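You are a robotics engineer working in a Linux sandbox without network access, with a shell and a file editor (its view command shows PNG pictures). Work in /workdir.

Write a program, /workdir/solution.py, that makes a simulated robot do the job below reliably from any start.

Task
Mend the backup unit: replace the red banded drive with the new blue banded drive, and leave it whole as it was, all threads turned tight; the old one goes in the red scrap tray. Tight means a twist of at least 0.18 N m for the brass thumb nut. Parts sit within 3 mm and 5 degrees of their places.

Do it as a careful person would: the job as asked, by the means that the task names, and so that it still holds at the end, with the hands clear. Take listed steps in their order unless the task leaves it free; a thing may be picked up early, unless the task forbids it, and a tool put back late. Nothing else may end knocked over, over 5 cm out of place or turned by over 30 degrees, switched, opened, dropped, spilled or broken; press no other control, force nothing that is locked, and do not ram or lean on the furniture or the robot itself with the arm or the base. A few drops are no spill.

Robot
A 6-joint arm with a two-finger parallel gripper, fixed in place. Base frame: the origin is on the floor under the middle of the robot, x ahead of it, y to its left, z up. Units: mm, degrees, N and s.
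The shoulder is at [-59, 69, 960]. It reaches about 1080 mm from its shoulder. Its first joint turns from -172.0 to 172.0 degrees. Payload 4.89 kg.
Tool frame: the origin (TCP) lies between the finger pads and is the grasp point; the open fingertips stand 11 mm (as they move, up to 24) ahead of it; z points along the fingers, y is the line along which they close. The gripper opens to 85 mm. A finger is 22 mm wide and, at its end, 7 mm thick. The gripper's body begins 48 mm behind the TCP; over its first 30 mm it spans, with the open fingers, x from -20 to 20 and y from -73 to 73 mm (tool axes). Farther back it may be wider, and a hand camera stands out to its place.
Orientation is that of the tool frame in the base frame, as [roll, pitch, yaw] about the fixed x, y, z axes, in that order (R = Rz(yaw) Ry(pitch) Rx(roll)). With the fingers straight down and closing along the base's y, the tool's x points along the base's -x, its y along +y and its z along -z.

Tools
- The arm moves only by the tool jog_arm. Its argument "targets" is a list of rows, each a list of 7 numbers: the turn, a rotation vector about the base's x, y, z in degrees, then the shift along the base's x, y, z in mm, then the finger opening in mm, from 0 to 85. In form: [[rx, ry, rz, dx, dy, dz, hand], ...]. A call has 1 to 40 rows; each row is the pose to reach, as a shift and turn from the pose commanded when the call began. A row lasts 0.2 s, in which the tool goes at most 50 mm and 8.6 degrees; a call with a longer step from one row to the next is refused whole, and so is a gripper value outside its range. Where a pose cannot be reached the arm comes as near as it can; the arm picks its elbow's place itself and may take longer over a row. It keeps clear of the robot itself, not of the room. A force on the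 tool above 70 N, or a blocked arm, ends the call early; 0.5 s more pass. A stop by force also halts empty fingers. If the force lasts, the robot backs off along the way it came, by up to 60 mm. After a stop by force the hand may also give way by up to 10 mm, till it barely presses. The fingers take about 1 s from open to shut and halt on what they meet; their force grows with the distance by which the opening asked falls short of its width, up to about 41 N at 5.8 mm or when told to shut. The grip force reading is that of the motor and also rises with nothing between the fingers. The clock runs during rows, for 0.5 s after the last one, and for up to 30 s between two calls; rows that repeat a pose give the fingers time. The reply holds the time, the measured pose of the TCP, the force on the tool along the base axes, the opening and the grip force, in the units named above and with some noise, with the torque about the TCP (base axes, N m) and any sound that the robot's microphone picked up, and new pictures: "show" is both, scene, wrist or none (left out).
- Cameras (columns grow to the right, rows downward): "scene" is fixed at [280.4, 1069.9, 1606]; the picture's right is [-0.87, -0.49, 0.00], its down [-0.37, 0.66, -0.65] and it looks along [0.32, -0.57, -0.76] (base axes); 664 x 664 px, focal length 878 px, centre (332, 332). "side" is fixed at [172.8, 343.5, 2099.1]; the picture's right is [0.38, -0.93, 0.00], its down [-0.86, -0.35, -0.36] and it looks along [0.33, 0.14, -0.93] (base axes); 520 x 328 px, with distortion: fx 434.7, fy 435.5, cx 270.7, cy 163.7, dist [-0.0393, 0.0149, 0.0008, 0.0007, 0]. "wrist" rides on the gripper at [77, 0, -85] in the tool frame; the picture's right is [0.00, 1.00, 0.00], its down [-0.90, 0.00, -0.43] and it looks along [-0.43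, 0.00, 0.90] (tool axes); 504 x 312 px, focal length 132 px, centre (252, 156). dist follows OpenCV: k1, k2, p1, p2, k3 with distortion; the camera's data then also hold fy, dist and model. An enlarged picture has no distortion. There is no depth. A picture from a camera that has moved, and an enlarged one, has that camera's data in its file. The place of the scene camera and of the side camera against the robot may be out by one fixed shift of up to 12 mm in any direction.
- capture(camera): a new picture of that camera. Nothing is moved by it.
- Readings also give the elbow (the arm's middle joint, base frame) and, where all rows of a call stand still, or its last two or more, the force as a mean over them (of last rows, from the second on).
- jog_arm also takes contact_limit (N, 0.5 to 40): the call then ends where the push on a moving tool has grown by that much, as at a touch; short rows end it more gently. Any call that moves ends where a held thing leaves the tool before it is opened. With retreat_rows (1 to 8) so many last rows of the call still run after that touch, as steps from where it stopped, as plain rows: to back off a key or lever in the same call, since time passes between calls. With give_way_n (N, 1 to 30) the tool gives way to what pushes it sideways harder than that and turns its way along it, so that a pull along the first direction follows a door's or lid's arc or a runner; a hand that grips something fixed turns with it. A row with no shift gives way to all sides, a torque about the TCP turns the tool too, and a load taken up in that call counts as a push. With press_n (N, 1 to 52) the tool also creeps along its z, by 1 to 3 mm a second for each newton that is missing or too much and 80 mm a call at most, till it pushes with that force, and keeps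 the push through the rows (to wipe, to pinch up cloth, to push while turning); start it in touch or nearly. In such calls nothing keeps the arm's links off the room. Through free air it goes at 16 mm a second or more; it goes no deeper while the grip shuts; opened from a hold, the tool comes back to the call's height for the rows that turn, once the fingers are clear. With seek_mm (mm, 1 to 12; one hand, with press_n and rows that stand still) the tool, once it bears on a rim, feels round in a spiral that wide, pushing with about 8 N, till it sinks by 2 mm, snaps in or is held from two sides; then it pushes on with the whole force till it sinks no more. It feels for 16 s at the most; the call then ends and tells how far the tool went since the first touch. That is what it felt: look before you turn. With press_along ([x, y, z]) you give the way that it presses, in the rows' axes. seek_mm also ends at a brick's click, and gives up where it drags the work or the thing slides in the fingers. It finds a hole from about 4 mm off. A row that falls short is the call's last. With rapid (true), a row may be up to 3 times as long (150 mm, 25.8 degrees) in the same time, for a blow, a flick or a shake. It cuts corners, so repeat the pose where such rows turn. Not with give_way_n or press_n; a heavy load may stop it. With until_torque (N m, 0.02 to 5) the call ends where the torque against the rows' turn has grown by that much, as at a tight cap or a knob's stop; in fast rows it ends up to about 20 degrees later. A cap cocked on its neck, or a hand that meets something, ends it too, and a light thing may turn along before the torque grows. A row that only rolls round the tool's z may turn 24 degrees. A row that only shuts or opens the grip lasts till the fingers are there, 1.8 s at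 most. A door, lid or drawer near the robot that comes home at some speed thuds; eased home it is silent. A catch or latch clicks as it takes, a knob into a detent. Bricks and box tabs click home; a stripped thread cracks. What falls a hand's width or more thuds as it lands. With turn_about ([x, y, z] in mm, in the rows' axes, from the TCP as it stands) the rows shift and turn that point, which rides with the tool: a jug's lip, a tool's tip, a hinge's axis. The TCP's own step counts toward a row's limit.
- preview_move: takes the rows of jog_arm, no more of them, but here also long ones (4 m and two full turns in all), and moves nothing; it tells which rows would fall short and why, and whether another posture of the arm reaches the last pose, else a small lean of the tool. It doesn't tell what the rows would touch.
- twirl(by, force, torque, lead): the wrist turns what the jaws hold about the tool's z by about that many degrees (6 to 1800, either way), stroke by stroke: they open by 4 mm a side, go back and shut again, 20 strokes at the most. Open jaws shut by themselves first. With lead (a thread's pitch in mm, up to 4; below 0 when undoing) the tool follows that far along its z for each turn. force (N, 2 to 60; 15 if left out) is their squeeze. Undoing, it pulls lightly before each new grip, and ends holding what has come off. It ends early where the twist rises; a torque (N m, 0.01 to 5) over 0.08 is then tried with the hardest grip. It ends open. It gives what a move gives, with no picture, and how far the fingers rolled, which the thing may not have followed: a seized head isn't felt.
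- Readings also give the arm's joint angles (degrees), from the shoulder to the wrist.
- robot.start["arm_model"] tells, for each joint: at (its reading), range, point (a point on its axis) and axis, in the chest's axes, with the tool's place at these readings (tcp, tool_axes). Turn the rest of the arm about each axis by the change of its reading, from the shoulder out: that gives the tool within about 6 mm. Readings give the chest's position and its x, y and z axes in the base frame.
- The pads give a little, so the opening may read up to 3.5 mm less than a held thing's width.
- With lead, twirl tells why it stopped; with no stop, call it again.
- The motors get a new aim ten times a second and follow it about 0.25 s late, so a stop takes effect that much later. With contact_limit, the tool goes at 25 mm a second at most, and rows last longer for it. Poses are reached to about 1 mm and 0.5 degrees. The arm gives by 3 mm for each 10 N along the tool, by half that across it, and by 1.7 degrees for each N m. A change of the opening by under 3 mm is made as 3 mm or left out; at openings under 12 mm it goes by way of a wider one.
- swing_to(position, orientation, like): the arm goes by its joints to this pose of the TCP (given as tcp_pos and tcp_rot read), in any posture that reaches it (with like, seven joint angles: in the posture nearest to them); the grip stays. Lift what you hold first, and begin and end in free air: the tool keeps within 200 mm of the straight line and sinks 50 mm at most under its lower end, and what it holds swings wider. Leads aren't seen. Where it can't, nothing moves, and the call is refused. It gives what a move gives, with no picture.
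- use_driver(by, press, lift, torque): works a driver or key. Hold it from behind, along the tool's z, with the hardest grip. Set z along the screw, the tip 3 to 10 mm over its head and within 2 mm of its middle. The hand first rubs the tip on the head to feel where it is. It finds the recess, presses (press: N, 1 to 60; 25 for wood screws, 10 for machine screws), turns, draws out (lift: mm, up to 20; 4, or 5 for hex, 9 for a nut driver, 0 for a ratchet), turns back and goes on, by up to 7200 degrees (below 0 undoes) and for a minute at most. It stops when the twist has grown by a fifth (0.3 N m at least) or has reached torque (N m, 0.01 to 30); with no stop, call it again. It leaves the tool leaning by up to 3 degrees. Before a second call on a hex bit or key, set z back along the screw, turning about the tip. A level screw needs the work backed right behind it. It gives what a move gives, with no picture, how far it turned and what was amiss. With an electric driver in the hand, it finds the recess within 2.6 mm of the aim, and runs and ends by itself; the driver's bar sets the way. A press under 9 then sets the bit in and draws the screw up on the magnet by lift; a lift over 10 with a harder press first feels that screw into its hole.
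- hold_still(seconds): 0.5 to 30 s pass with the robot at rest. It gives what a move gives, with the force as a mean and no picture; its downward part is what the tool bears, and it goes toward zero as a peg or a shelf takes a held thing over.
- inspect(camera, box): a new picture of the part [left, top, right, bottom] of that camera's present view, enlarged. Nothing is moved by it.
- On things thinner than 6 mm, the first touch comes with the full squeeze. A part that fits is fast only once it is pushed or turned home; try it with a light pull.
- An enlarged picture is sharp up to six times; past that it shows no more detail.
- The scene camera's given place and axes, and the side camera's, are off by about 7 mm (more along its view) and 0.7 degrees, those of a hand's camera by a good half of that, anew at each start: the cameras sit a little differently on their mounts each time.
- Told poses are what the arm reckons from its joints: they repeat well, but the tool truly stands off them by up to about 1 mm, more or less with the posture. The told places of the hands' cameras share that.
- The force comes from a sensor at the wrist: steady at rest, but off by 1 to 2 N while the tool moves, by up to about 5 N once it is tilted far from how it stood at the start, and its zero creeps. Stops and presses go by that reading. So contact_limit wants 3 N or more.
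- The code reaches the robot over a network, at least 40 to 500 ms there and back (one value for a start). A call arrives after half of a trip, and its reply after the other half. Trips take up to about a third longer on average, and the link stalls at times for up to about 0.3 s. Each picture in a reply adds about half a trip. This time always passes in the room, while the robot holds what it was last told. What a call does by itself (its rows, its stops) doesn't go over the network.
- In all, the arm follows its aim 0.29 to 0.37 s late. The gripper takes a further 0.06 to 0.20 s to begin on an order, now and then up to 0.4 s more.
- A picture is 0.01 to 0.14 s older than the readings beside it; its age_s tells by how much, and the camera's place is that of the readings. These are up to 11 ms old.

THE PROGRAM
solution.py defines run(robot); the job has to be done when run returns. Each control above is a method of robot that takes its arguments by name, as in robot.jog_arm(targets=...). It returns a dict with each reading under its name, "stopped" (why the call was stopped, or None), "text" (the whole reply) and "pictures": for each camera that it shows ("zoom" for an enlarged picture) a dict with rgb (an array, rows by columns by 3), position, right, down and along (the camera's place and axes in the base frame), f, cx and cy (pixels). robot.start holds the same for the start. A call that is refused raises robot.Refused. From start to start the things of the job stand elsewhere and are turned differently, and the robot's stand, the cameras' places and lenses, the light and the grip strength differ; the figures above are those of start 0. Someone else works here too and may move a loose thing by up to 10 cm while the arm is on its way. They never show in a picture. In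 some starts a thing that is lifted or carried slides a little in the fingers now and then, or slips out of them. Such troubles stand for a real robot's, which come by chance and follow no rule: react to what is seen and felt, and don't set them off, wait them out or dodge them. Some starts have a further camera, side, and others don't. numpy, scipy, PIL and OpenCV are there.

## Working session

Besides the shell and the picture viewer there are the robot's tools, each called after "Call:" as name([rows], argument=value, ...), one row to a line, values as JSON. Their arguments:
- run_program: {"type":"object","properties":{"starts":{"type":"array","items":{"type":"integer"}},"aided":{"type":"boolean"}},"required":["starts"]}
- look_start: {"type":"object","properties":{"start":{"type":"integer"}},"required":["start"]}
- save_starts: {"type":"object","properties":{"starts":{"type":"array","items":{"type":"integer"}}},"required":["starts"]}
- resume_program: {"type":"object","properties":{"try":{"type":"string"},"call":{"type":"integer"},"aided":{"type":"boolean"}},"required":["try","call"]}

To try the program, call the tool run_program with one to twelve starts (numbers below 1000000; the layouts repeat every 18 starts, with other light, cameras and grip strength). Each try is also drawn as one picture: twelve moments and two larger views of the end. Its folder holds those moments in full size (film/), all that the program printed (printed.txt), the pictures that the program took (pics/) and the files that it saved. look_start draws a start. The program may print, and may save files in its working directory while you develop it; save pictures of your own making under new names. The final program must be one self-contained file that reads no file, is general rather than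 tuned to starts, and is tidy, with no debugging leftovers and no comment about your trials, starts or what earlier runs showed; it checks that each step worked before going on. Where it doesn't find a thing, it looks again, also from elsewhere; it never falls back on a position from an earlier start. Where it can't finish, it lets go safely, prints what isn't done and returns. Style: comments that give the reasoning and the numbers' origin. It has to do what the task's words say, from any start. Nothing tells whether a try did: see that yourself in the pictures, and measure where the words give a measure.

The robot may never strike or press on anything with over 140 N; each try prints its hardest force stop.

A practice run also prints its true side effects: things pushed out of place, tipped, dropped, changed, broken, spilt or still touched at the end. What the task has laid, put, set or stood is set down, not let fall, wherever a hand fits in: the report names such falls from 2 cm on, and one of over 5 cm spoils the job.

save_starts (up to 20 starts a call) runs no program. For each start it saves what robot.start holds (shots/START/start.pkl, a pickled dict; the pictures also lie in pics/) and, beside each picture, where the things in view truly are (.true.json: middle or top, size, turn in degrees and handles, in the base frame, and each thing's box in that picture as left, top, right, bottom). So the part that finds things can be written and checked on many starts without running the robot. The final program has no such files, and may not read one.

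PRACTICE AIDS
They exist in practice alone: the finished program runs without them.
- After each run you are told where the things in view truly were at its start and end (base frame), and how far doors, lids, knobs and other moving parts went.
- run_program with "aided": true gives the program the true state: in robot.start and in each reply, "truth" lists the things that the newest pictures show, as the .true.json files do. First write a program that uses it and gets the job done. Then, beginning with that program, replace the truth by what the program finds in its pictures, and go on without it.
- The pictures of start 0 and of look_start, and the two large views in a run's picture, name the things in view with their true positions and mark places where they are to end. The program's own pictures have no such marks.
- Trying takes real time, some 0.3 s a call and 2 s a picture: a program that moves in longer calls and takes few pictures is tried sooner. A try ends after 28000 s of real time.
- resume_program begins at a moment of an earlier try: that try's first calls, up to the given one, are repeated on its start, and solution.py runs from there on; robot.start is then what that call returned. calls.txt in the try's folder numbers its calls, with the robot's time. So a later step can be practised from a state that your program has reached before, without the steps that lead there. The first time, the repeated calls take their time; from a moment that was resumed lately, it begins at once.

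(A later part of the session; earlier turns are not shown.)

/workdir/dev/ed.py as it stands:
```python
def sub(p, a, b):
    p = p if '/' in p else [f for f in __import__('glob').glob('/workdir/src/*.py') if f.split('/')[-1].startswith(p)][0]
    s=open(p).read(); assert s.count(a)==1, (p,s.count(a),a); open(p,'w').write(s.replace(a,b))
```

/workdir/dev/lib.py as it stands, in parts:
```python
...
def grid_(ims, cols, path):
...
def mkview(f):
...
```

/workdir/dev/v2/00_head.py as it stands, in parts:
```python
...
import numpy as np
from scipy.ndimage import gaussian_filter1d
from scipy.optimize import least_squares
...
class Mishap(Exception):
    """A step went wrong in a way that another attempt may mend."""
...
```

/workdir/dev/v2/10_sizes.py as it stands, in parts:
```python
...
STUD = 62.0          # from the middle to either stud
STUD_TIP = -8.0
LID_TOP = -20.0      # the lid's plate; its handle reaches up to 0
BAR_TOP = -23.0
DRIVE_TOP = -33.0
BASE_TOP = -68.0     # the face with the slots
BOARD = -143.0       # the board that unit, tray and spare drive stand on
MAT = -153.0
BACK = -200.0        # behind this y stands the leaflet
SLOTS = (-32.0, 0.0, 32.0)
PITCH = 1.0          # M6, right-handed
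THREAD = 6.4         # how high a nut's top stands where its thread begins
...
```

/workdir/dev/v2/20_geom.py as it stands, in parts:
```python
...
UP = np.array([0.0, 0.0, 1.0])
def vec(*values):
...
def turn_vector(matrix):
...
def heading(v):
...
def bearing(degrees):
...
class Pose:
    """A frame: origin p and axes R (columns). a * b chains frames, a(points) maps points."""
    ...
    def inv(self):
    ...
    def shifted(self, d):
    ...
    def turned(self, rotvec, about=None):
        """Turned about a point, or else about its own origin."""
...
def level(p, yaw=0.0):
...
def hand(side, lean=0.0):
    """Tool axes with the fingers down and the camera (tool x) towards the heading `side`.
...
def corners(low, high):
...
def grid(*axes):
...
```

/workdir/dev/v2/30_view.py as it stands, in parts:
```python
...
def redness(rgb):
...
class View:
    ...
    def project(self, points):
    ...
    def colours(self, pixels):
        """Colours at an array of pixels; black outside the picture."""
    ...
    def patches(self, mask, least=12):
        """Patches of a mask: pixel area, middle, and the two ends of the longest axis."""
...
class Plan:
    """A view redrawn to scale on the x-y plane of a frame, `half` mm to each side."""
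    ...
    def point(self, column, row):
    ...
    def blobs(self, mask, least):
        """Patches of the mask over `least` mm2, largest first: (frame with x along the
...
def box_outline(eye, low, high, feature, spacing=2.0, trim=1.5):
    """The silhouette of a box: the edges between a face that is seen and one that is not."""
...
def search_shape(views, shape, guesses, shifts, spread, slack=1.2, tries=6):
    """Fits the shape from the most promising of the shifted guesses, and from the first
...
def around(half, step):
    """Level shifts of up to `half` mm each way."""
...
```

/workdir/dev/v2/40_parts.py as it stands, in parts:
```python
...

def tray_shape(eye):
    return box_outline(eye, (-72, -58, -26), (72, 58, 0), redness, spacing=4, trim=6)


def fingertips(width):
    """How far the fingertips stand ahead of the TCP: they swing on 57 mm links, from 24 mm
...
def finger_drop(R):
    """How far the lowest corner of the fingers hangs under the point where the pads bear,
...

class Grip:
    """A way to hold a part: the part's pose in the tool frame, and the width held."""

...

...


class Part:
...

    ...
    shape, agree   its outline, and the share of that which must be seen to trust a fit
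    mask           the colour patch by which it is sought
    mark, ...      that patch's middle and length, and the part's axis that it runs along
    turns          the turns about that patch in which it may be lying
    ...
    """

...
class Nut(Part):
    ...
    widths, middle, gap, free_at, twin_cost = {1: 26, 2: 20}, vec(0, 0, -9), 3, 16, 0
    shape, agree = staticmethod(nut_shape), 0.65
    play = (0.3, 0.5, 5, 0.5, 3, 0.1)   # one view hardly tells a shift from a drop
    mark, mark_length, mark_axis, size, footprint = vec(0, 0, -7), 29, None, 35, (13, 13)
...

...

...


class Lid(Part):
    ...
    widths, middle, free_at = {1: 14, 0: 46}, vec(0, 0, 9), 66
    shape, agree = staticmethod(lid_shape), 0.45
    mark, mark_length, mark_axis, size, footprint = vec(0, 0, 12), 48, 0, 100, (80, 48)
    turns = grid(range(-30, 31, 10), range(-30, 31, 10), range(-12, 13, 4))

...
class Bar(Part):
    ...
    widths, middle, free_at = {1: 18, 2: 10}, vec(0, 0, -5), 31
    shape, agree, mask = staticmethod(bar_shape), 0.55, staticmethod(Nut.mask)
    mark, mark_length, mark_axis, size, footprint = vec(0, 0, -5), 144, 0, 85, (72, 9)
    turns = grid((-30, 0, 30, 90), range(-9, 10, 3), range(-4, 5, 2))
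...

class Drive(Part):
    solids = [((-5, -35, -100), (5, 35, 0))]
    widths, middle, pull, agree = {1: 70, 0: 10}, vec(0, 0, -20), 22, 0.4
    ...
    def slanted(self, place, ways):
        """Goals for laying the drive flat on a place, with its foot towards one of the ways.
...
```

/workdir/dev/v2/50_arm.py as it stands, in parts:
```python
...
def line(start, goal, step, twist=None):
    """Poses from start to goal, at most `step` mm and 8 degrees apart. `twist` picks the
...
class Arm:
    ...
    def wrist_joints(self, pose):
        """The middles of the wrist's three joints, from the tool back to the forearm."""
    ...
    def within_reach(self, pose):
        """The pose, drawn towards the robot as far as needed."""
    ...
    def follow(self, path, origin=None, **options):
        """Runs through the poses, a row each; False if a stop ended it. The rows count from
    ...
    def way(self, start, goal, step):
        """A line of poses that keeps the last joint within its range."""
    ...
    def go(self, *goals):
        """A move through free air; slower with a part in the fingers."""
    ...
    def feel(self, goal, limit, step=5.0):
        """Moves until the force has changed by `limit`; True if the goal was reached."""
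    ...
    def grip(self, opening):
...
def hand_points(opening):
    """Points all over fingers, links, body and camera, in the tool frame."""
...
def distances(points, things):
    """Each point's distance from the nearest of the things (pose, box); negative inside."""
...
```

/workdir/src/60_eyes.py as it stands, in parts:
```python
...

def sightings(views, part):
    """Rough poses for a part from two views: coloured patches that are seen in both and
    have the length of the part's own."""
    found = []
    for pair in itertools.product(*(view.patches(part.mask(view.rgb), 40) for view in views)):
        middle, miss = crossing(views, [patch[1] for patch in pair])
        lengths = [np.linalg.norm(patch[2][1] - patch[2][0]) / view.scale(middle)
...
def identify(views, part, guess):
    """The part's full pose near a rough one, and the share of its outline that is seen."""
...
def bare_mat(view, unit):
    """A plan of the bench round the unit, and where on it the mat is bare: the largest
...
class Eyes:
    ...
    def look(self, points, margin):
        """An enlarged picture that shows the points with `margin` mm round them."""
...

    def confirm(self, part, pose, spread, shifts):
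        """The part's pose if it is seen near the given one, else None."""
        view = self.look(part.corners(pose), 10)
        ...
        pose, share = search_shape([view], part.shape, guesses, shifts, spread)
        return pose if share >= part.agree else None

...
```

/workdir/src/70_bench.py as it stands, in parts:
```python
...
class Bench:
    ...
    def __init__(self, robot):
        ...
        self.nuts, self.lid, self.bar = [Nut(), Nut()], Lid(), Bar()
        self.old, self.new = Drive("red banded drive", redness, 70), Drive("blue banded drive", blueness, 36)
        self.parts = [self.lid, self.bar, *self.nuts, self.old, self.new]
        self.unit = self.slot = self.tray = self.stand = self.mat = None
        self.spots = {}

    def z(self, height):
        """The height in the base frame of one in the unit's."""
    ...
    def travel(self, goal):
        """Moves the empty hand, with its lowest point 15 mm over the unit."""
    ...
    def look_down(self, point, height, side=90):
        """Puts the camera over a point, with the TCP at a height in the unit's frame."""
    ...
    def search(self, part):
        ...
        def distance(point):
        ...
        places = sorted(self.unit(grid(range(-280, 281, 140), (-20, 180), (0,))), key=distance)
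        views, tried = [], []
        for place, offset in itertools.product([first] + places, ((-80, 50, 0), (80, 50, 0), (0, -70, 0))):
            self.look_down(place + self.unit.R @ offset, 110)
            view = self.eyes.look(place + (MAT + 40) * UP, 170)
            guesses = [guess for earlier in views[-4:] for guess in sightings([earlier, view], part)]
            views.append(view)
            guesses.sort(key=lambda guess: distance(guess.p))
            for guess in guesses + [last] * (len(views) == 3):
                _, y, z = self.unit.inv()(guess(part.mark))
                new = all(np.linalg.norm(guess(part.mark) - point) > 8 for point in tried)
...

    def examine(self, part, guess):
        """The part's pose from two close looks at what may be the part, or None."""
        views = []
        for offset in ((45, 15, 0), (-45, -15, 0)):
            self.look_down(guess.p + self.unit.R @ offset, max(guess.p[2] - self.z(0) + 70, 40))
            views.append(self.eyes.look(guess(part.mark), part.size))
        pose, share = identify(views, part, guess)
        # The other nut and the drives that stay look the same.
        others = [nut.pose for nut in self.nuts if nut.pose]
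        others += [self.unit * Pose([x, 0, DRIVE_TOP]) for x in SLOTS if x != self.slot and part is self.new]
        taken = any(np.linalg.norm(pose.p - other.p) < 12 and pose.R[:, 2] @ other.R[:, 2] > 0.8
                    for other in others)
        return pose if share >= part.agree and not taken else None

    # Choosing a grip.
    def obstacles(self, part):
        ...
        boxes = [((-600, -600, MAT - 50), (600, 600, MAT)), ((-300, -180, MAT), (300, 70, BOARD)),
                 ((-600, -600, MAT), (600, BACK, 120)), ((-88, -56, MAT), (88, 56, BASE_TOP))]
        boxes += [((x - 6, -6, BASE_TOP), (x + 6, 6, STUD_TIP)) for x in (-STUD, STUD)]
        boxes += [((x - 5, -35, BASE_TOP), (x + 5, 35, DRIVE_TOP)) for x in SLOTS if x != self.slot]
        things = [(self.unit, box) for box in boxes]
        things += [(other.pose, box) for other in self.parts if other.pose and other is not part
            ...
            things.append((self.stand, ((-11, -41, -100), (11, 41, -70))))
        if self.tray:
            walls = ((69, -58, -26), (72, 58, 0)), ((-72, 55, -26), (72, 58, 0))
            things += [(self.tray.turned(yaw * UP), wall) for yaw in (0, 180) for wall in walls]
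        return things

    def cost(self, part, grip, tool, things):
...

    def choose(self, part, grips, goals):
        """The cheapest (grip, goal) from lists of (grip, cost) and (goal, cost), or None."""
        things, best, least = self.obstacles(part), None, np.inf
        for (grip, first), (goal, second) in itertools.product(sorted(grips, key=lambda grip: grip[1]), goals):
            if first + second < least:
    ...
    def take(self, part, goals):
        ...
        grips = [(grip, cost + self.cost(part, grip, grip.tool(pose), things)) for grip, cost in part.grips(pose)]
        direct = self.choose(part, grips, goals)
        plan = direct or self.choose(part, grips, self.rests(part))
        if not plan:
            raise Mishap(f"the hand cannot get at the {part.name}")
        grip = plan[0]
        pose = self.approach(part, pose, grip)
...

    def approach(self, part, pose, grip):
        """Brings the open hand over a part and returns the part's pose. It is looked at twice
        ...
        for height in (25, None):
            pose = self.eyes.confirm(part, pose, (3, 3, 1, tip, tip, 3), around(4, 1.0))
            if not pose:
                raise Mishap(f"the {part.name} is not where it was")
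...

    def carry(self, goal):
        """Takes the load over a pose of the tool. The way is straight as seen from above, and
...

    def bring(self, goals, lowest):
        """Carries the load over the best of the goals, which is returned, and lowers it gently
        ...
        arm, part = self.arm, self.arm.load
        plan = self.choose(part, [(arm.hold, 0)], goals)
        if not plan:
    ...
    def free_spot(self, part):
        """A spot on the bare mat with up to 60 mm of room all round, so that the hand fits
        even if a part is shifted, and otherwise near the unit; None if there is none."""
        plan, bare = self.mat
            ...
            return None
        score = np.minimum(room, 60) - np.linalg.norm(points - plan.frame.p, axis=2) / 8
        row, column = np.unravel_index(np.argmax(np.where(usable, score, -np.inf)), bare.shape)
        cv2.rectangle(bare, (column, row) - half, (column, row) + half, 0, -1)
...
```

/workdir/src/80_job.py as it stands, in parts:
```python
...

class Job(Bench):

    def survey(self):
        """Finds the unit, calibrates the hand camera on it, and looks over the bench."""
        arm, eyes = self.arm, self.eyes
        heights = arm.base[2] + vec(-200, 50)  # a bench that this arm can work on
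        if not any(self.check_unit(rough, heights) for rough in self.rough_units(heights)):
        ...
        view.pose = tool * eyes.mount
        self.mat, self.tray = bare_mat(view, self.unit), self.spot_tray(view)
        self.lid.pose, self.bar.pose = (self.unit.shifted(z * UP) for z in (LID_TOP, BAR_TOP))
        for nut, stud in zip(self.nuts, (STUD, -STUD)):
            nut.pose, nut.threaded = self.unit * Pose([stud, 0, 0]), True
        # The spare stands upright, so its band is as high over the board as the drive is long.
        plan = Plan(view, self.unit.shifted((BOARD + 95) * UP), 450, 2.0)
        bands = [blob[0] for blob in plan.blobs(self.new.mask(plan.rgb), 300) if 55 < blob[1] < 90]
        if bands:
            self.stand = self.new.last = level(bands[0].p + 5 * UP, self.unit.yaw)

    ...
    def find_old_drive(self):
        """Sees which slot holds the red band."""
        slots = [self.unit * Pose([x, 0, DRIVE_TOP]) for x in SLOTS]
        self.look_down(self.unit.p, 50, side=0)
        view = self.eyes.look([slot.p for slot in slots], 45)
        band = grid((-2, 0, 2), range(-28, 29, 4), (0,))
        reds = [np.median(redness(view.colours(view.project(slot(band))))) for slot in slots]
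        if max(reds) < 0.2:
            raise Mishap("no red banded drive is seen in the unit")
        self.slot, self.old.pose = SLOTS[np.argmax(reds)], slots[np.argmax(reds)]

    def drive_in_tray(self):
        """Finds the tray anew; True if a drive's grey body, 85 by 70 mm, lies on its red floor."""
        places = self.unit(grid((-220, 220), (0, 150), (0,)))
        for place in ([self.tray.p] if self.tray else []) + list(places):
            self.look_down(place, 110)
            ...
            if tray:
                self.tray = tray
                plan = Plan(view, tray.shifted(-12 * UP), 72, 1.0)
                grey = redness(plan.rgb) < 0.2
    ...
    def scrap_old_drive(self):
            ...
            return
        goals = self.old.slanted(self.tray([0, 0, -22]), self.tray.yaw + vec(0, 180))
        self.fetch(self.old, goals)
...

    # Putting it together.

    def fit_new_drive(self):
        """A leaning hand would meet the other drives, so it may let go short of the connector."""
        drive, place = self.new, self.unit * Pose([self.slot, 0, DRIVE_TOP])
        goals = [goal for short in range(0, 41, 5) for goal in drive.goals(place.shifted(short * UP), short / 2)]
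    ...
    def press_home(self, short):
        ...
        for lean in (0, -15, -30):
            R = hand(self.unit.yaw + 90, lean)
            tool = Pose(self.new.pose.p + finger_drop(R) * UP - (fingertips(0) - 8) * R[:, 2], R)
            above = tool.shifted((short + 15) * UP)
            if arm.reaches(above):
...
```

```bash
cd /workdir && cat > /tmp/e2.py <<'EOF'
import sys; sys.path.insert(0,'dev')
from ed import sub
sub('10','''BACK = -200.0        # behind this y stands the leaflet
''','''BACK = -200.0        # behind this y stands the leaflet
LANE = 80.0, 165.0   # the strip of mat along the board's front edge that is kept clear
''')
# ---- parts
sub('40','''def tray_shape(eye):
    return box_outline(eye, (-72, -58, -26), (72, 58, 0), redness, spacing=4, trim=6)
''','''def tray_shape(eye):
    return box_outline(eye, (-72, -58, -26), (72, 58, 0), redness, spacing=4, trim=6)
''')
sub('40','''class Grip:
''','''def poke(point, R):
    """The pose in which the shut fingertips just touch a point from above."""
    return Pose(point + finger_drop(R) * UP - (fingertips(0) - 8) * R[:, 2], R)


class Grip:
''')
sub('40','''    mask           the colour patch by which it is sought
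''','''    colour, mask   the colour patch by which it is sought
''')
sub('40','''    shape, agree = staticmethod(nut_shape), 0.65
''','''    shape, agree, colour = staticmethod(nut_shape), 0.65, staticmethod(yellowness)
''')
sub('40','''    shape, agree = staticmethod(lid_shape), 0.45
''','''    shape, agree, colour = staticmethod(lid_shape), 0.45, staticmethod(darkness)
''')
sub('40','''    shape, agree, mask = staticmethod(bar_shape), 0.55, staticmethod(Nut.mask)
''','''    shape, agree, colour = staticmethod(bar_shape), 0.55, staticmethod(yellowness)
    mask = staticmethod(Nut.mask)
''')
sub('40','''class Drive(Part):
''','''class Tray(Part):
    """It is never handled; the origin is level with its rim."""

    solids = [((-72, -58, -26), (72, 58, -22)),
              *(((x, -58, -26), (x + 3, 58, 0)) for x in (-72, 69)),
              *(((-72, y, -26), (72, y + 3, 0)) for y in (-58, 55))]
    colour = staticmethod(redness)


class Drive(Part):
''')
# ---- eyes
sub('60','''def sightings(views, part):
    """Rough poses for a part from two views: coloured patches that are seen in both and
    have the length of the part's own."""
    found = []
    for pair in itertools.product(*(view.patches(part.mask(view.rgb), 40) for view in views)):
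''','''def sightings(views, patches, part):
    """Rough poses for a part from two views: coloured patches that are seen in both and
    have the length of the part's own."""
    found = []
    for pair in itertools.product(*patches):
''')
sub('60','''    def confirm(self, part, pose, spread, shifts):
        """The part's pose if it is seen near the given one, else None."""''','''    def confirm(self, part, pose, spread, shifts, hidden=0):
        """The part's pose if it is seen near the given one, else None. A share of its outline
        may be `hidden`."""''')
sub('60','return pose if share >= part.agree else None','return pose if share >= part.agree - hidden else None')
# ---- bench
sub('70','''        self.old, self.new = Drive("red banded drive", redness, 70), Drive("blue banded drive", blueness, 36)
        self.parts = [self.lid, self.bar, *self.nuts, self.old, self.new]
        self.unit = self.slot = self.tray = self.stand = self.mat = None
        self.spots = {}
''','''        self.old, self.new = Drive("red banded drive", redness, 76), Drive("blue banded drive", blueness, 36)
        self.fitted, self.tray = [Drive("fitted drive", blueness, 0) for _ in SLOTS], Tray()
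        self.parts = [self.lid, self.bar, *self.nuts, self.old, self.new, *self.fitted, self.tray]
        self.unit = self.slot = self.stand = self.mat = None
        self.spots, self.viewpoints = {}, itertools.cycle((20, 70, 160, 115))
''')
sub('70','''        views, tried = [], []
''','''        seen, tried = [], []
''')
sub('70','''            guesses = [guess for earlier in views[-4:] for guess in sightings([earlier, view], part)]
            views.append(view)
            guesses.sort(key=lambda guess: distance(guess.p))
            for guess in guesses + [last] * (len(views) == 3):
''','''            latest = view, self.marks(view, part)
            guesses = [guess for earlier in seen[-4:] for guess in sightings(*zip(earlier, latest), part)]
            seen.append(latest)
            guesses.sort(key=lambda guess: distance(guess.p))
            for guess in guesses + [last] * (len(seen) == 3):
''')
sub('70','''    def examine(self, part, guess):
        """The part's pose from two close looks at what may be the part, or None."""
        views = []
        for offset in ((45, 15, 0), (-45, -15, 0)):
            self.look_down(guess.p + self.unit.R @ offset, max(guess.p[2] - self.z(0) + 70, 40))
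            views.append(self.eyes.look(guess(part.mark), part.size))
        pose, share = identify(views, part, guess)
        # The other nut and the drives that stay look the same.
        others = [nut.pose for nut in self.nuts if nut.pose]
        others += [self.unit * Pose([x, 0, DRIVE_TOP]) for x in SLOTS if x != self.slot and part is self.new]
        taken = any(np.linalg.norm(pose.p - other.p) < 12 and pose.R[:, 2] @ other.R[:, 2] > 0.8
                    for other in others)
        return pose if share >= part.agree and not taken else None
''','''    def marks(self, view, part):
        """The patches of a view that may be the part's. Other things of its colour are blanked
        out with 4 mm to spare, down to 26 mm, under which a drive is grey."""
        mask = np.uint8(part.mask(view.rgb))
        for other in self.parts:
            if other.pose and other.colour is part.colour:
                points = np.maximum(other.corners(Pose()), (-np.inf, -np.inf, -26))
                outline = view.project(other.pose(corners(points.min(0) - 4, points.max(0) + 4)))
                cv2.fillConvexPoly(mask, cv2.convexHull(np.int32(outline)), 0)
        # The part may touch the yellow line on the mat, which a disc of 8 mm does not fit into.
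        size = round(8 * view.f / (view.pose.p[2] - self.z(MAT)))
        disc = cv2.getStructuringElement(cv2.MORPH_ELLIPSE, (size, size))
        stout = cv2.morphologyEx(cv2.morphologyEx(mask, cv2.MORPH_CLOSE, disc), cv2.MORPH_OPEN, disc)
        return view.patches(mask, 40) + view.patches(stout, 40)

    def examine(self, part, guess):
        """The part's pose from two close looks at what may be the part, or None. The looks are
        from other sides each time, so that a mistake is not made twice."""
        views, aside = [], 48 * bearing(self.unit.yaw + next(self.viewpoints))
        for place in (guess.p + aside, guess.p - aside):
            self.look_down(place, max(guess.p[2] - self.z(0) + 70, 40))
            views.append(self.eyes.look(guess(part.mark), part.size))
        pose, share = identify(views, part, guess)
        # It must rest on something, and not be a thing that is known already. With all its
        # turns to choose from, a shape finds chance edges for up to 0.55 of its outline.
        gaps = distances(part.bulk(pose), self.obstacles(part))
        known = any(other.pose and np.linalg.norm(pose(part.mark) - other.pose(part.mark)) < 10
                    for other in self.parts if type(other) is type(part))
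        return pose if share > 0.62 and -9 < gaps.min() < 9 and not known else None
''')
sub('70','''                 ((-600, -600, MAT), (600, BACK, 120)), ((-88, -56, MAT), (88, 56, BASE_TOP))]
        boxes += [((x - 6, -6, BASE_TOP), (x + 6, 6, STUD_TIP)) for x in (-STUD, STUD)]
        boxes += [((x - 5, -35, BASE_TOP), (x + 5, 35, DRIVE_TOP)) for x in SLOTS if x != self.slot]
''','''                 ((-600, -600, MAT), (600, BACK, 120)), ((-80, -48, MAT), (80, 48, BASE_TOP))]
        boxes += [((x - 4, -4, BASE_TOP), (x + 4, 4, STUD_TIP)) for x in (-STUD, STUD)]
        # Low brackets hold the unit's corners.
        boxes += [((x - 15, y - 15, MAT), (x + 15, y + 15, BOARD + 8)) for x, y in corners((-73, -41), (73, 41))]
''')
sub('70','''        if self.tray:
            walls = ((69, -58, -26), (72, 58, 0)), ((-72, 55, -26), (72, 58, 0))
            things += [(self.tray.turned(yaw * UP), wall) for yaw in (0, 180) for wall in walls]
''','')
sub('70','''    def choose(self, part, grips, goals):
        """The cheapest (grip, goal) from lists of (grip, cost) and (goal, cost), or None."""
        things, best, least = self.obstacles(part), None, np.inf
''','''    def choose(self, part, pose, grips, goals):
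        """The cheapest (grip, goal) from lists of (grip, cost) and (goal, cost), or None.
        Turning the part from its present pose costs a little too."""
        things, best, least = self.obstacles(part), None, np.inf
        goals = [(goal, cost + np.linalg.norm(turn_vector(goal.R @ pose.R.T)) / 60) for goal, cost in goals]
''')
sub('70','''        direct = self.choose(part, grips, goals)
        plan = direct or self.choose(part, grips, self.rests(part))
        if not plan:
            raise Mishap(f"the hand cannot get at the {part.name}")
''','''        direct = self.choose(part, pose, grips, goals)
        plan = direct or self.choose(part, pose, grips, self.rests(part))
        if not plan:
            self.drag(part, pose)
            raise Mishap(f"the open hand could not get at the {part.name}")
''')
sub('70','''    def approach(self, part, pose, grip):''','''    def drag(self, part, pose):
        """Draws a part to where it can be gripped, with the shut fingertips pressed on its top:
        from 3 N on, the rubber holds it better than the floor does."""
        arm, things, bulk = self.arm, self.obstacles(part), part.bulk(pose)
        grips, shut = part.grips(pose)[::4], Grip(Pose(), 0)
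        least = min(distances(bulk + 3 * UP, things).min(), 0) - 1

        def hardship(shift):
            if distances(np.concatenate([bulk + 3 * UP + k * shift for k in (0.3, 0.6, 1)]), things).min() < least:
                return np.inf
            return np.linalg.norm(shift) / 15 + min(
                cost + self.cost(part, grip, grip.tool(pose.shifted(shift)), things) for grip, cost in grips)

        def awkwardness(tool):
            return sum(self.cost(part, shut, tool.shifted(k * shift), things) for k in (0, 0.5, 1))

        shift = min((length * bearing(way) for length, way in grid((10, 25, 50, 80), range(0, 360, 30))), key=hardship)
        top = max(bulk, key=lambda point: point[2] - np.linalg.norm((point - bulk.mean(0))[:2]) / 2)
        tool = min((poke(top, hand(*turns)) for turns in grid(range(0, 360, 30), range(-45, 46, 15))), key=awkwardness)
        if hardship(shift) + awkwardness(tool) == np.inf:
            return
        arm.opening = 0
        self.travel(tool.shifted(20 * UP))
        if not arm.feel(tool.shifted(-10 * UP), 4, step=2.5):
            # The arm gives 1.5 mm under 5 N.
            start = arm.pose.shifted(-1.5 * UP)
            arm.follow([start, *line(start, start.shifted(shift), 5)], contact_limit=15)
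            part.last = pose.shifted(arm.pose.p - start.p)
        arm.go(arm.pose.shifted(25 * UP))

    def approach(self, part, pose, grip):''')
sub('70','around(4, 1.0))\n            if not pose:','around(4, 1.0), hidden=0.15)\n            if not pose:')
a=open('src/70_bench.py').read()
i=a.index('    def carry(self, goal):'); k=a.index('    def bring(self')
a=a[:i]+'''    def route(self, goal):
        """Level poses 16 mm apart, from the tool's to over the goal. The load leaves and meets
        the board from the front, and is turned and taken across in the lane: what slips out
        there knocks nothing over and is easily picked up."""
        arm = self.arm
        stops = [arm.pose, goal.shifted((arm.pose.p[2] - goal.p[2]) * UP)]
        if np.linalg.norm(stops[0].p - stops[1].p) > 130:
            backs = [self.unit.inv()(arm.load.corners(tool * arm.hold.held))[:, 1].min() for tool in stops]
            stops[1:1] = [tool.shifted(max(LANE[0] - back, 0) * self.unit.R[:, 1]) for tool, back in zip(stops, backs)]
        return [arm.pose, *(tool for start, end in zip(stops, stops[1:]) if np.any(start.p != end.p)
                            for tool in arm.way(start, end, 16))]

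    def carry(self, goal):
        """Takes the load over a pose of the tool, no higher than it must be, so that a part that
        slips out does not fall far: 15 mm over all that is within 13 mm of hand or load."""
        arm, part, frame = self.arm, self.arm.load, self.unit.inv()
        boxes = np.array([(frame * pose)(corners(*box)) for pose, box in self.obstacles(part)])
        low, high = boxes.min(1)[:, None], boxes.max(1)[:, None]
        body = np.concatenate([hand_points(arm.hold.width), part.bulk(arm.hold.held)])
        joint = 60 * vec((0, 0, -1), (1, 0, -0.5), (-1, 0, -0.5), (0, 1, -0.5), (0, -1, -0.5))

        def height(tool):
            points = frame(np.concatenate([tool(body), *(arm.wrist_joints(tool)[:, None] + joint)]))
            near = np.all((points > low - 13) & (points < high + 13) | (False, False, True), axis=2)
            return tool.p[2] + (high - points)[near, 2].max() + 15

        path = self.route(goal)
        # Twice, as a raised pose may have to be drawn in towards the robot.
        for _ in range(2):
            # The arm cuts corners, so it rises a step early and sinks a step late.
            heights = maximum_filter1d([height(tool) for tool in path], 3)
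            path = [arm.within_reach(tool.shifted((z - tool.p[2]) * UP)) for tool, z in zip(path, heights)]
        arm.go(*path)

'''+a[k:]
open('src/70_bench.py','w').write(a)
sub('00','from scipy.ndimage import gaussian_filter1d','from scipy.ndimage import gaussian_filter1d, maximum_filter1d')
sub('70','plan = self.choose(part, [(arm.hold, 0)], goals)','plan = self.choose(part, arm.load_pose, [(arm.hold, 0)], goals)')
sub('70','''        """A spot on the bare mat with up to 60 mm of room all round, so that the hand fits
        even if a part is shifted, and otherwise near the unit; None if there is none."""''','''        """A spot on the bare mat with up to 36 mm of room all round for the hand, in front of
        the lane if it can be, and near the part; None if there is none."""''')
sub('70','''        score = np.minimum(room, 60) - np.linalg.norm(points - plan.frame.p, axis=2) / 8
''','''        in_lane = np.maximum(LANE[1] + part.footprint[1] - self.unit.inv()(points)[..., 1], 0)
        score = np.minimum(room, 36) - in_lane - np.linalg.norm(points - (part.pose or part.last).p, axis=2) / 8
''')
# ---- job
sub('80','self.mat, self.tray = bare_mat','self.mat, self.tray.pose = bare_mat')
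sub('80','''            nut.pose, nut.threaded = self.unit * Pose([stud, 0, 0]), True
''','''            nut.pose, nut.threaded = self.unit * Pose([stud, 0, 0]), True
        for drive, slot in zip(self.fitted, SLOTS):
            drive.pose = self.unit * Pose([slot, 0, DRIVE_TOP])
        # The lid needs the most room, so it chooses first.
        self.spots[self.lid] = self.free_spot(self.lid)
''')
sub('80','''        slots = [self.unit * Pose([x, 0, DRIVE_TOP]) for x in SLOTS]
        self.look_down(self.unit.p, 50, side=0)
        view = self.eyes.look([slot.p for slot in slots], 45)
        band = grid((-2, 0, 2), range(-28, 29, 4), (0,))
        reds = [np.median(redness(view.colours(view.project(slot(band))))) for slot in slots]
''','''        self.look_down(self.unit.p, 50, side=0)
        view = self.eyes.look([drive.pose.p for drive in self.fitted], 45)
        band = grid((-2, 0, 2), range(-28, 29, 4), (0,))
        reds = [np.median(redness(view.colours(view.project(drive.pose(band))))) for drive in self.fitted]
''')
sub('80','''        self.slot, self.old.pose = SLOTS[np.argmax(reds)], slots[np.argmax(reds)]
''','''        faulty = self.fitted[np.argmax(reds)]
        self.slot = self.old.pose = faulty.pose
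        self.parts.remove(faulty)
''')
sub('80','''        for place in ([self.tray.p] if self.tray else []) + list(places):''','''        for place in ([self.tray.pose.p] if self.tray.pose else []) + list(places):''')
sub('80','                self.tray = tray\n','                self.tray.pose = tray\n')
sub('80','self.old.slanted(self.tray([0, 0, -22]), self.tray.yaw + vec(0, 180))','self.old.slanted(self.tray.pose([0, 0, -22]), self.tray.pose.yaw + vec(0, 180))')
sub('80','drive, place = self.new, self.unit * Pose([self.slot, 0, DRIVE_TOP])','drive, place = self.new, self.slot')
sub('80','''            R = hand(self.unit.yaw + 90, lean)
            tool = Pose(self.new.pose.p + finger_drop(R) * UP - (fingertips(0) - 8) * R[:, 2], R)
''','''            tool = poke(self.new.pose.p, hand(self.unit.yaw + 90, lean))
''')
EOF
python3 /tmp/e2.py && ls runs/013_start0/pics | head -30 && grep -m1 -n "> remove_nut" -B3 runs/013_start0/log.txt | cut -c1-200
```

```text
000_scene.json
000_scene.png
000_side.json
000_side.png
000_wrist.json
000_wrist.png
003_zoom.json
003_zoom.png
007_zoom.json
007_zoom.png
009_wrist.json
009_wrist.png
013_zoom.json
013_zoom.png
015_zoom.json
015_zoom.png
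018_zoom.json
018_zoom.png
021_zoom.json
021_zoom.png
024_zoom.json
024_zoom.png
027_zoom.json
027_zoom.png
030_zoom.json
030_zoom.png
033_zoom.json
033_zoom.png
037_zoom.json
037_zoom.png
33-> calibrate  []
34-   < calibrate [615.2 603.7 893.6] yaw 90.0 tilt 0.0 miss 0.23 mount [ 3.4  1.7 -4.4] rv[ 0.3  0.3 -0. ]
35-    fit13 share 0.93 moved [ 4.8 -5.1  0. ] rv[ 0.   0.  -0.7] -> [617.  396.6 776.6] yaw -90.7 tilt 0.0  (0.1s)
36:> remove_nut thumb nut [62.0]
```

```bash
cd /workdir && cat > /tmp/e3.py <<'EOF'
import sys; sys.path.insert(0,'dev')
from ed import sub
a=open('src/80_job.py').read()
i=a.index('    def drive_in_tray(self):'); k=a.index('    # Putting it together.')
a=a[:i]+'''    def look_at_tray(self):
        """Finds the tray anew, and returns a view of it."""
        places = self.unit(grid((-220, 220), (0, 150), (0,)))
        for place in ([self.tray.pose.p] if self.tray.pose else []) + list(places):
            self.look_down(place, 110)
            view = self.eyes.look(np.append(place[:2], self.z(BOARD)), 130)
            self.tray.pose = self.spot_tray(view)
            if self.tray.pose:
                return view
        raise Mishap("the scrap tray is not to be found")

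    def drive_in_tray(self):
        """True if the old drive's grey body, 85 by 70 mm, is seen on the tray's red floor."""
        view, drive = self.look_at_tray(), self.old
        plan = Plan(view, self.tray.pose.shifted(-12 * UP), 72, 1.0)
        grey = redness(plan.rgb) < 0.2
        grey[:15], grey[-15:] = False, False   # the tray is 2 x 15 mm less wide than long
        for body, length, width, _ in plan.blobs(grey, 4000):
            if 75 < length < 110 and 62 < width < 80:
                guesses = [drive.slanted(body.p - 7 * bearing(way) - 10 * UP, [way])[0][0]
                           for way in body.yaw + vec(0, 180)]
                drive.pose = search_shape([view], drive.shape, guesses, around(4, 2), (3, 3, 0, 0, 0, 3))[0]
                return True
        return False

    def scrap_old_drive(self):
        """A drive that has fallen into the tray is laid down anew, if the hand can get at it."""
        self.fallen_in += self.drive_in_tray()
        if self.fallen_in > 4:
            print("The old drive fell into the tray and is left as it lies.")
            return
        goals = self.old.slanted(self.tray.pose([0, 0, -22]), self.tray.pose.yaw + vec(0, 180))
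        self.fetch(self.old, goals)
        self.set_down(goals)
        if not self.drive_in_tray():
            raise Mishap("the old drive does not lie in the tray")

'''+a[k:]
a=a.replace('''class Job(Bench):

''','''class Job(Bench):
    """The steps of the repair. Each of them may be begun again after a mishap."""

    fallen_in = 0   # how often the old drive was found in the tray without being laid there

''')
open('src/80_job.py','w').write(a)
EOF
python3 /tmp/e3.py
cat > dev/t12.py <<'EOF'
exec(open('/workdir/dev/lib.py').read())
import time
def mkjob(s, spots=True):
    st=pickle.load(open(f'shots/{s}/start.pkl','rb'))
    T=json.load(open(f'shots/{s}/pics/000_scene.true.json')); T=T if isinstance(T,list) else T['things']
    c=np.array([t['centre'] for t in T if 'lid' in t['name']][0]); c[2]=893
    class R: start=st
    j=Job(R); j.set_unit(level(c,90)); j.tray.pose=level(j.unit([-205,0,BOARD+26]),90); j.stand=level(j.unit([170,0,BOARD+100]),90)
    for d,x in zip(j.fitted,SLOTS): d.pose=j.unit*Pose([x,0,DRIVE_TOP])
    if spots:
        for p,xy in zip((j.nuts[0],j.nuts[1],j.lid,j.bar,j.old,j.new),((132,180),(-132,180),(0,214),(-190,240),(-260,220),(-260,220))): j.spots[p]=j.unit([*xy,MAT])
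    return j
def plan(j,part,pose,goals):
    t0=time.time(); things=j.obstacles(part)
    grips=[(g,c+j.cost(part,g,g.tool(pose),things)) for g,c in part.grips(pose)]
    d=j.choose(part,pose,grips,goals); p=d or j.choose(part,pose,grips,j.rests(part))
    if not p: return None,'NONE'
    g,goal=p; a,b=g.tool(pose),g.tool(goal)
    ln=lambda t:'%d@%d'%(round((180-t.tilt)*np.sign(t.R[2,0]+1e-6)),round(heading(t.R[:,0])))
    return p,'%s w%d %s>%s z%d t%d%s'%('D' if d else 'R',g.width,ln(a),ln(b),round(goal.p[2]-893),round(goal.tilt),' %.0fs'%(time.time()-t0) if time.time()-t0>2 else '')
EOF
cat > dev/t18.py <<'EOF'
exec(open('/workdir/dev/t12.py').read())
ims=[]
for s in range(18):
    runs=sorted(glob.glob(f'runs/0*_start{s}/pics/0[01]?_wrist.png')); runs=[r for r in runs if '000_' not in r and r[5:8] in('013','015','010','009')]
    if not runs: continue
    j=mkjob(s,False); v=mkview(runs[-1]); u=j.unit
    j.mat=bare_mat(v,u); plan_=j.mat[0]; im=plan_.rgb.clip(0,255).astype(np.uint8)[:,:,::-1].copy(); im[j.mat[1]>0]//=np.array([2,1,2],np.uint8)
    j.lid.pose=j.bar.pose=u; j.nuts[0].pose=u*Pose([62,0,0]); j.nuts[1].pose=u*Pose([-62,0,0]); j.old.pose=j.new.pose=u
    out=[]
    for p in (j.lid,*j.nuts,j.bar,j.old,j.new):
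        q=j.free_spot(p)
        if q is None: out.append(None); continue
        q=u.inv()(q)[:2]; out.append(q.round()); c=(q/4+plan_.n).astype(int); h=(vec(*p.footprint)/4).astype(int)
        cv2.rectangle(im,c-h,c+h,(0,0,255),1)
    print(s,*out); ims.append(im[60:])
grid_(ims,6,'dev/a.png')
EOF
python3 dev/t18.py
```

```text
0 [  0. 208.] [132. 180.] [-132.  180.] [-188.  244.] [-344.  212.] [-216.  164.]
1 [  0. 216.] [132. 180.] [-132.  180.] [-188.  244.] [-348.  212.] [-216.  164.]
2 [  0. 216.] [132. 180.] [-132.  180.] [-188.  244.] [-348.  216.] [-384.   96.]
3 [  0. 208.] [132. 180.] [-132.  180.] [-188.  244.] [-340.  212.] [-216.  164.]
4 [  0. 216.] [-132.  180.] [-200.  180.] [-188.  244.] [-348.  212.] [-392.   92.]
5 [  0. 216.] [132. 180.] [-132.  180.] [-188.  244.] [-348.  216.] [-216.  164.]
6 [  0. 208.] [132. 180.] [-132.  180.] [-188.  244.] [-340.  212.] [-216.  164.]
7 [  0. 212.] [132. 180.] [-132.  180.] [-188.  244.] [-344.  212.] [-216.  164.]
8 [  0. 212.] [132. 180.] [-132.  180.] [-188.  244.] [-344.  212.] [-216.  164.]
10 [  0. 212.] [132. 180.] [-132.  180.] [-188.  244.] [-344.  212.] [-216.  164.]
11 [  0. 208.] [132. 180.] [-132.  180.] [-188.  244.] [228. 212.] [-340.  212.]
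12 [  0. 216.] [-132.  180.] [-200.  180.] [-188.  244.] [-348.  212.] [-376.   92.]
13 [  0. 216.] [132. 180.] [-132.  180.] [-188.  244.] [-348.  212.] [216. 232.]
14 [  0. 216.] [132. 180.] [-132.  180.] [-188.  244.] [-348.  216.] [-216.  164.]
15 [  0. 204.] [132. 232.] [-132.  180.] [-256.  176.] [-400.  212.] [-376.   92.]
16 [  0. 212.] [132. 232.] [-132.  180.] [-188.  244.] [-344.  212.] [-216.  164.]
17 [  0. 212.] [132. 180.] [-132.  180.] [-188.  244.] [-344.  212.] [-216.  164.]
```

View /workdir/dev/a.png

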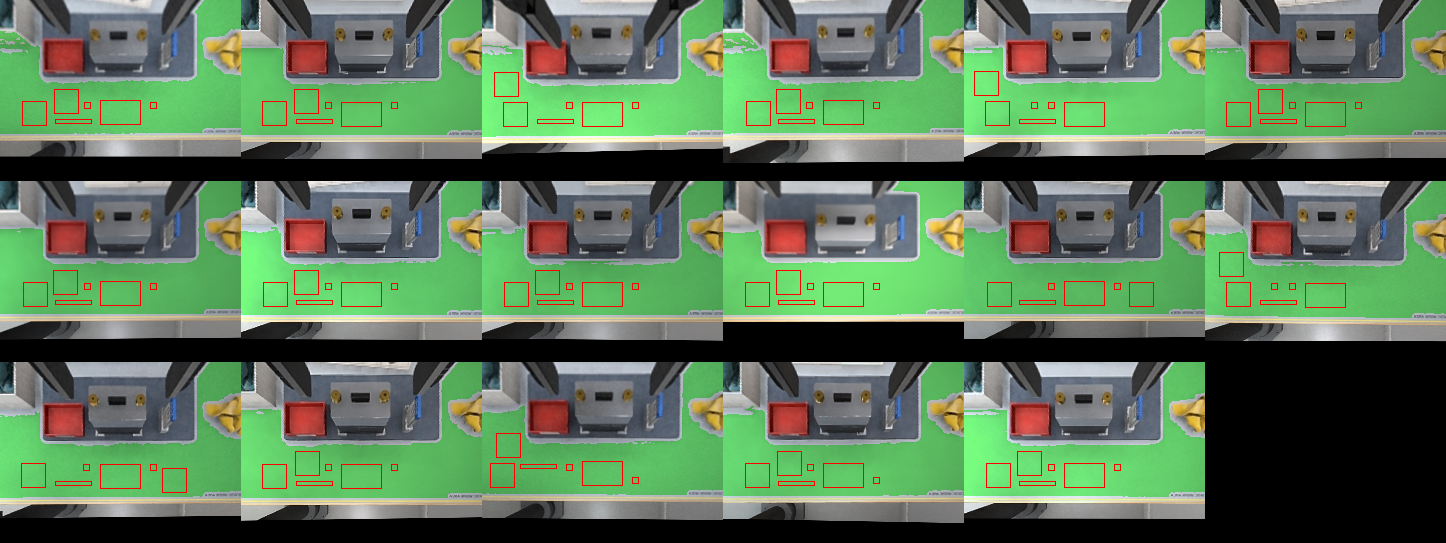

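```bash
cd /workdir && cat > dev/t14.py <<'EOF'
exec(open('/workdir/dev/t12.py').read())
for s in (15,11,4):
    j=mkjob(s); u=j.unit; j.lid.pose=u.shifted(LID_TOP*UP)
    def show(part,pose,goals):
        part.pose=None
        (g,goal),txt=plan(j,part,pose,goals); a=j.arm; a.load,a.hold=part,g; a.pose=g.tool(pose).shifted(part.free_at*UP)
        def fol(path,**k): print(part.name,txt,len(path),' '.join('%d,%d,%d'%(*u.inv()((p*g.held).p)[:2],part.corners(p*g.held)[:,2].min()-893) for p in path)); a.pose=path[-1]; return True
        a.follow=fol; t0=time.time(); j.carry(g.tool(goal)); a.load=None; part.pose=goal
    show(j.nuts[0],u*Pose([62,0,THREAD]),[])
    show(j.nuts[1],u*Pose([-62,0,THREAD]),[])
    show(j.lid,j.lid.pose,[])
    show(j.bar,u.shifted(BAR_TOP*UP),[])
    j.parts.remove(j.fitted[1])
    show(j.old,u*Pose([0,0,DRIVE_TOP]),j.old.slanted(j.tray.pose([0,0,-22]),j.tray.pose.yaw+vec(0,180))); j.old.pose=None
    show(j.new,j.stand,[goal for short in range(0,41,5) for goal in j.new.goals(u*Pose([0,0,DRIVE_TOP+short]),short/2)])
    print()
EOF
python3 dev/t14.py | cut -c1-600
```

```text
thumb nut R w26 5@90>5@90 z-133 t0 18 62,0,7 62,15,7 62,31,7 62,46,3 62,62,-5 62,77,-5 62,93,-8 67,99,-29 72,105,-50 82,117,-63 92,130,-72 97,136,-87 102,142,-102 107,148,-120 112,155,-138 122,167,-138 132,180,-138 132,180,-138
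thumb nut R w26 0@60>0@60 z-133 t0 18 -62,0,7 -62,15,7 -62,31,7 -62,46,4 -62,62,-5 -62,77,-5 -62,93,-8 -67,99,-29 -72,105,-50 -82,117,-64 -87,124,-85 -92,130,-106 -97,136,-122 -102,142,-138 -112,155,-138 -122,167,-138 -132,180,-138 -132,180,-138
lid R w14 0@90>0@90 z-105 t0 20 0,0,-18 0,14,-18 0,28,-18 0,42,-18 0,56,-18 0,71,-18 0,85,-18 0,99,-18 0,106,-35 0,113,-53 0,118,-75 0,123,-97 0,128,-120 0,142,-128 0,156,-138 0,171,-138 0,185,-138 0,199,-138 0,214,-138 0,214,-138
clamp bar R w18 0@90>0@90 z-143 t0 28 0,0,7 0,14,7 0,29,7 0,37,-5 0,44,-18 0,59,-18 0,74,-19 0,81,-37 0,89,-54 -5,93,-65 -11,98,-76 -23,107,-85 -35,117,-97 -47,126,-97 -59,136,-90 -71,145,-90 -83,155,-90 -95,164,-90 -106,173,-90 -118,183,-90 -130,192,-90 -142,202,-90 -154,211,-90 -166,221,-90 -172,225,-104 -178,230,-119 -190,240,-138 -190,240,-138
red banded drive D w70 -15@-90>30@90 z-65 t45 43 0,0,-53 0,14,-53 0,28,-53 0,43,-53 0,57,-53 0,71,-53 0,86,-53 0,100,-53 0,107,-72 0,115,-91 -9,114,-92 -18,113,-93 -28,112,-96 -37,112,-99 -47,111,-101 -57,111,-104 -66,110,-107 -76,110,-109 -86,110,-112 -91,110,-125 -96,109,-137 -106,109,-137 -116,109,-137 -126,109,-136 -136,110,-136 -145,110,-123 -155,110,-121 -165,111,-119 -175,111,-118 -184,112,-118 -194,112,-116 -203,113,-116 -212,114,-118 -222,115,-102 -222,100,-102 -222,86,-102 -222,71,-102 -222,57,-102 -222,43,-102 -222,28,-102 -222,14,-102 -222,0,-102 -222,0,-102
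blue banded drive D w70 25@90>25@90 z-23 t0 32 168,1,-98 170,14,-98 170,28,-98 170,43,-98 170,57,-98 170,71,-98 170,86,-98 170,100,-98 170,107,-113 170,114,-128 154,114,-128 139,114,-128 123,115,-128 108,115,-128 92,115,-128 77,115,-128 61,115,-128 46,115,-128 30,115,-128 15,115,-128 0,115,-121 0,110,-98 0,105,-75 0,100,-53 0,86,-53 0,71,-53 0,57,-53 0,43,-53 0,28,-53 0,14,-53 0,0,-53 0,0,-53

thumb nut R w26 0@-120>0@-120 z-133 t0 18 62,0,7 62,15,7 62,31,7 62,46,4 62,62,-5 62,77,-5 62,93,-8 67,99,-29 72,105,-50 82,117,-64 92,130,-73 97,136,-88 102,142,-103 107,148,-120 112,155,-138 122,167,-138 132,180,-138 132,180,-138
thumb nut R w26 0@-150>0@-150 z-133 t0 19 -62,0,7 -62,15,7 -62,31,7 -62,46,4 -62,62,-5 -62,77,-5 -62,93,-8 -65,97,-25 -68,101,-42 -72,105,-59 -77,111,-83 -82,117,-106 -92,130,-106 -97,136,-122 -102,142,-138 -112,155,-138 -122,167,-138 -132,180,-138 -132,180,-138
lid R w14 0@-90>0@-90 z-105 t0 20 0,0,-18 0,14,-18 0,28,-18 0,42,-18 0,56,-18 0,71,-18 0,85,-18 0,99,-18 0,106,-35 0,113,-53 0,118,-75 0,123,-97 0,128,-120 0,142,-128 0,156,-138 0,171,-138 0,185,-138 0,199,-138 0,214,-138 0,214,-138
clamp bar R w18 0@-90>0@-90 z-143 t0 28 0,0,7 0,14,7 0,29,7 0,37,-5 0,44,-18 0,59,-18 0,74,-19 0,81,-37 0,89,-54 -5,93,-65 -11,98,-76 -23,107,-85 -35,117,-97 -47,126,-97 -59,136,-90 -71,145,-90 -83,155,-90 -95,164,-90 -106,173,-90 -118,183,-90 -130,192,-90 -142,202,-90 -154,211,-90 -166,221,-90 -172,225,-104 -178,230,-119 -190,239,-138 -190,239,-138
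red banded drive D w70 15@-90>-30@-90 z-65 t45 34 0,0,-53 0,14,-53 0,28,-53 0,43,-53 0,57,-53 0,71,-53 0,86,-53 0,100,-53 0,105,-76 0,110,-99 0,115,-122 -15,115,-128 -31,115,-127 -47,115,-127 -63,115,-127 -79,115,-127 -95,115,-126 -111,115,-126 -127,115,-126 -143,115,-126 -159,115,-125 -174,114,-125 -190,114,-125 -206,114,-125 -222,114,-102 -222,100,-102 -222,86,-102 -222,71,-102 -222,57,-102 -222,43,-102 -222,28,-102 -222,14,-102 -222,0,-102 -222,0,-102
blue banded drive D w70 0@-90>0@-90 z-33 t0 32 170,0,-98 170,14,-98 170,28,-98 170,43,-98 170,57,-98 170,71,-98 170,86,-98 170,100,-98 170,107,-113 170,115,-128 154,115,-128 139,115,-128 123,115,-128 108,115,-128 92,115,-128 77,115,-128 61,115,-128 46,115,-128 30,115,-128 15,115,-128 0,115,-125 0,110,-101 0,105,-77 0,100,-53 0,86,-53 0,71,-53 0,57,-53 0,43,-53 0,28,-53 0,14,-53 0,0,-53 0,0,-53

thumb nut R w26 -5@-120>-5@-120 z-133 t0 18 60,1,7 62,15,7 62,31,7 62,46,3 62,62,-5 62,77,-5 62,93,-8 67,99,-30 72,105,-52 82,117,-66 92,130,-81 95,134,-100 98,138,-119 102,142,-138 112,155,-138 122,167,-138 132,180,-138 132,180,-138
thumb nut R w26 0@-120>0@-120 z-133 t0 19 -62,0,7 -62,15,7 -62,31,7 -62,46,4 -62,62,-5 -62,77,-5 -62,93,-8 -67,99,-29 -72,105,-50 -82,117,-64 -85,122,-81 -88,126,-99 -92,130,-116 -97,136,-127 -102,142,-138 -112,155,-138 -122,167,-138 -132,180,-138 -132,180,-138
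lid R w14 0@-90>0@-90 z-105 t0 20 0,0,-18 0,14,-18 0,28,-18 0,42,-18 0,56,-18 0,71,-18 0,85,-18 0,99,-18 0,106,-35 0,113,-53 0,118,-75 0,123,-97 0,128,-120 0,142,-128 0,156,-138 0,171,-138 0,185,-138 0,199,-138 0,214,-138 0,214,-138
clamp bar R w18 0@-90>0@-90 z-143 t0 28 0,0,7 0,14,7 0,29,7 0,37,-5 0,44,-18 0,59,-18 0,74,-19 0,81,-37 0,89,-54 -5,93,-65 -11,98,-76 -23,107,-85 -35,117,-97 -47,126,-97 -59,136,-90 -71,145,-90 -83,155,-90 -95,164,-90 -106,173,-90 -118,183,-90 -130,192,-90 -142,202,-90 -154,211,-90 -166,221,-90 -172,225,-104 -178,230,-119 -190,240,-138 -190,240,-138
red banded drive D w70 -15@-90>30@90 z-65 t45 43 0,0,-53 0,14,-53 0,28,-53 0,43,-53 0,57,-53 0,71,-53 0,86,-53 0,100,-53 0,107,-72 0,115,-91 -9,114,-92 -18,113,-93 -28,112,-96 -37,112,-99 -47,111,-101 -57,111,-104 -66,110,-107 -76,110,-109 -86,110,-112 -91,110,-125 -96,109,-137 -106,109,-137 -116,109,-137 -126,109,-136 -136,110,-136 -145,110,-123 -155,110,-121 -165,111,-119 -175,111,-118 -184,112,-118 -194,112,-116 -203,113,-116 -212,114,-118 -222,115,-102 -222,100,-102 -222,86,-102 -222,71,-102 -222,57,-102 -222,43,-102 -222,28,-102 -222,14,-102 -222,0,-102 -222,0,-102
blue banded drive D w70 30@90>30@90 z-28 t0 32 170,0,-98 170,14,-98 170,28,-98 170,43,-98 170,57,-98 170,71,-98 170,86,-98 170,100,-98 170,107,-113 170,114,-128 154,114,-128 139,114,-128 123,115,-128 108,115,-128 92,115,-128 77,115,-128 61,115,-128 46,115,-128 30,115,-128 15,115,-128 0,115,-120 0,110,-98 0,105,-75 0,100,-53 0,86,-53 0,71,-53 0,57,-53 0,43,-53 0,28,-53 0,14,-53 0,0,-53 0,0,-53
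```

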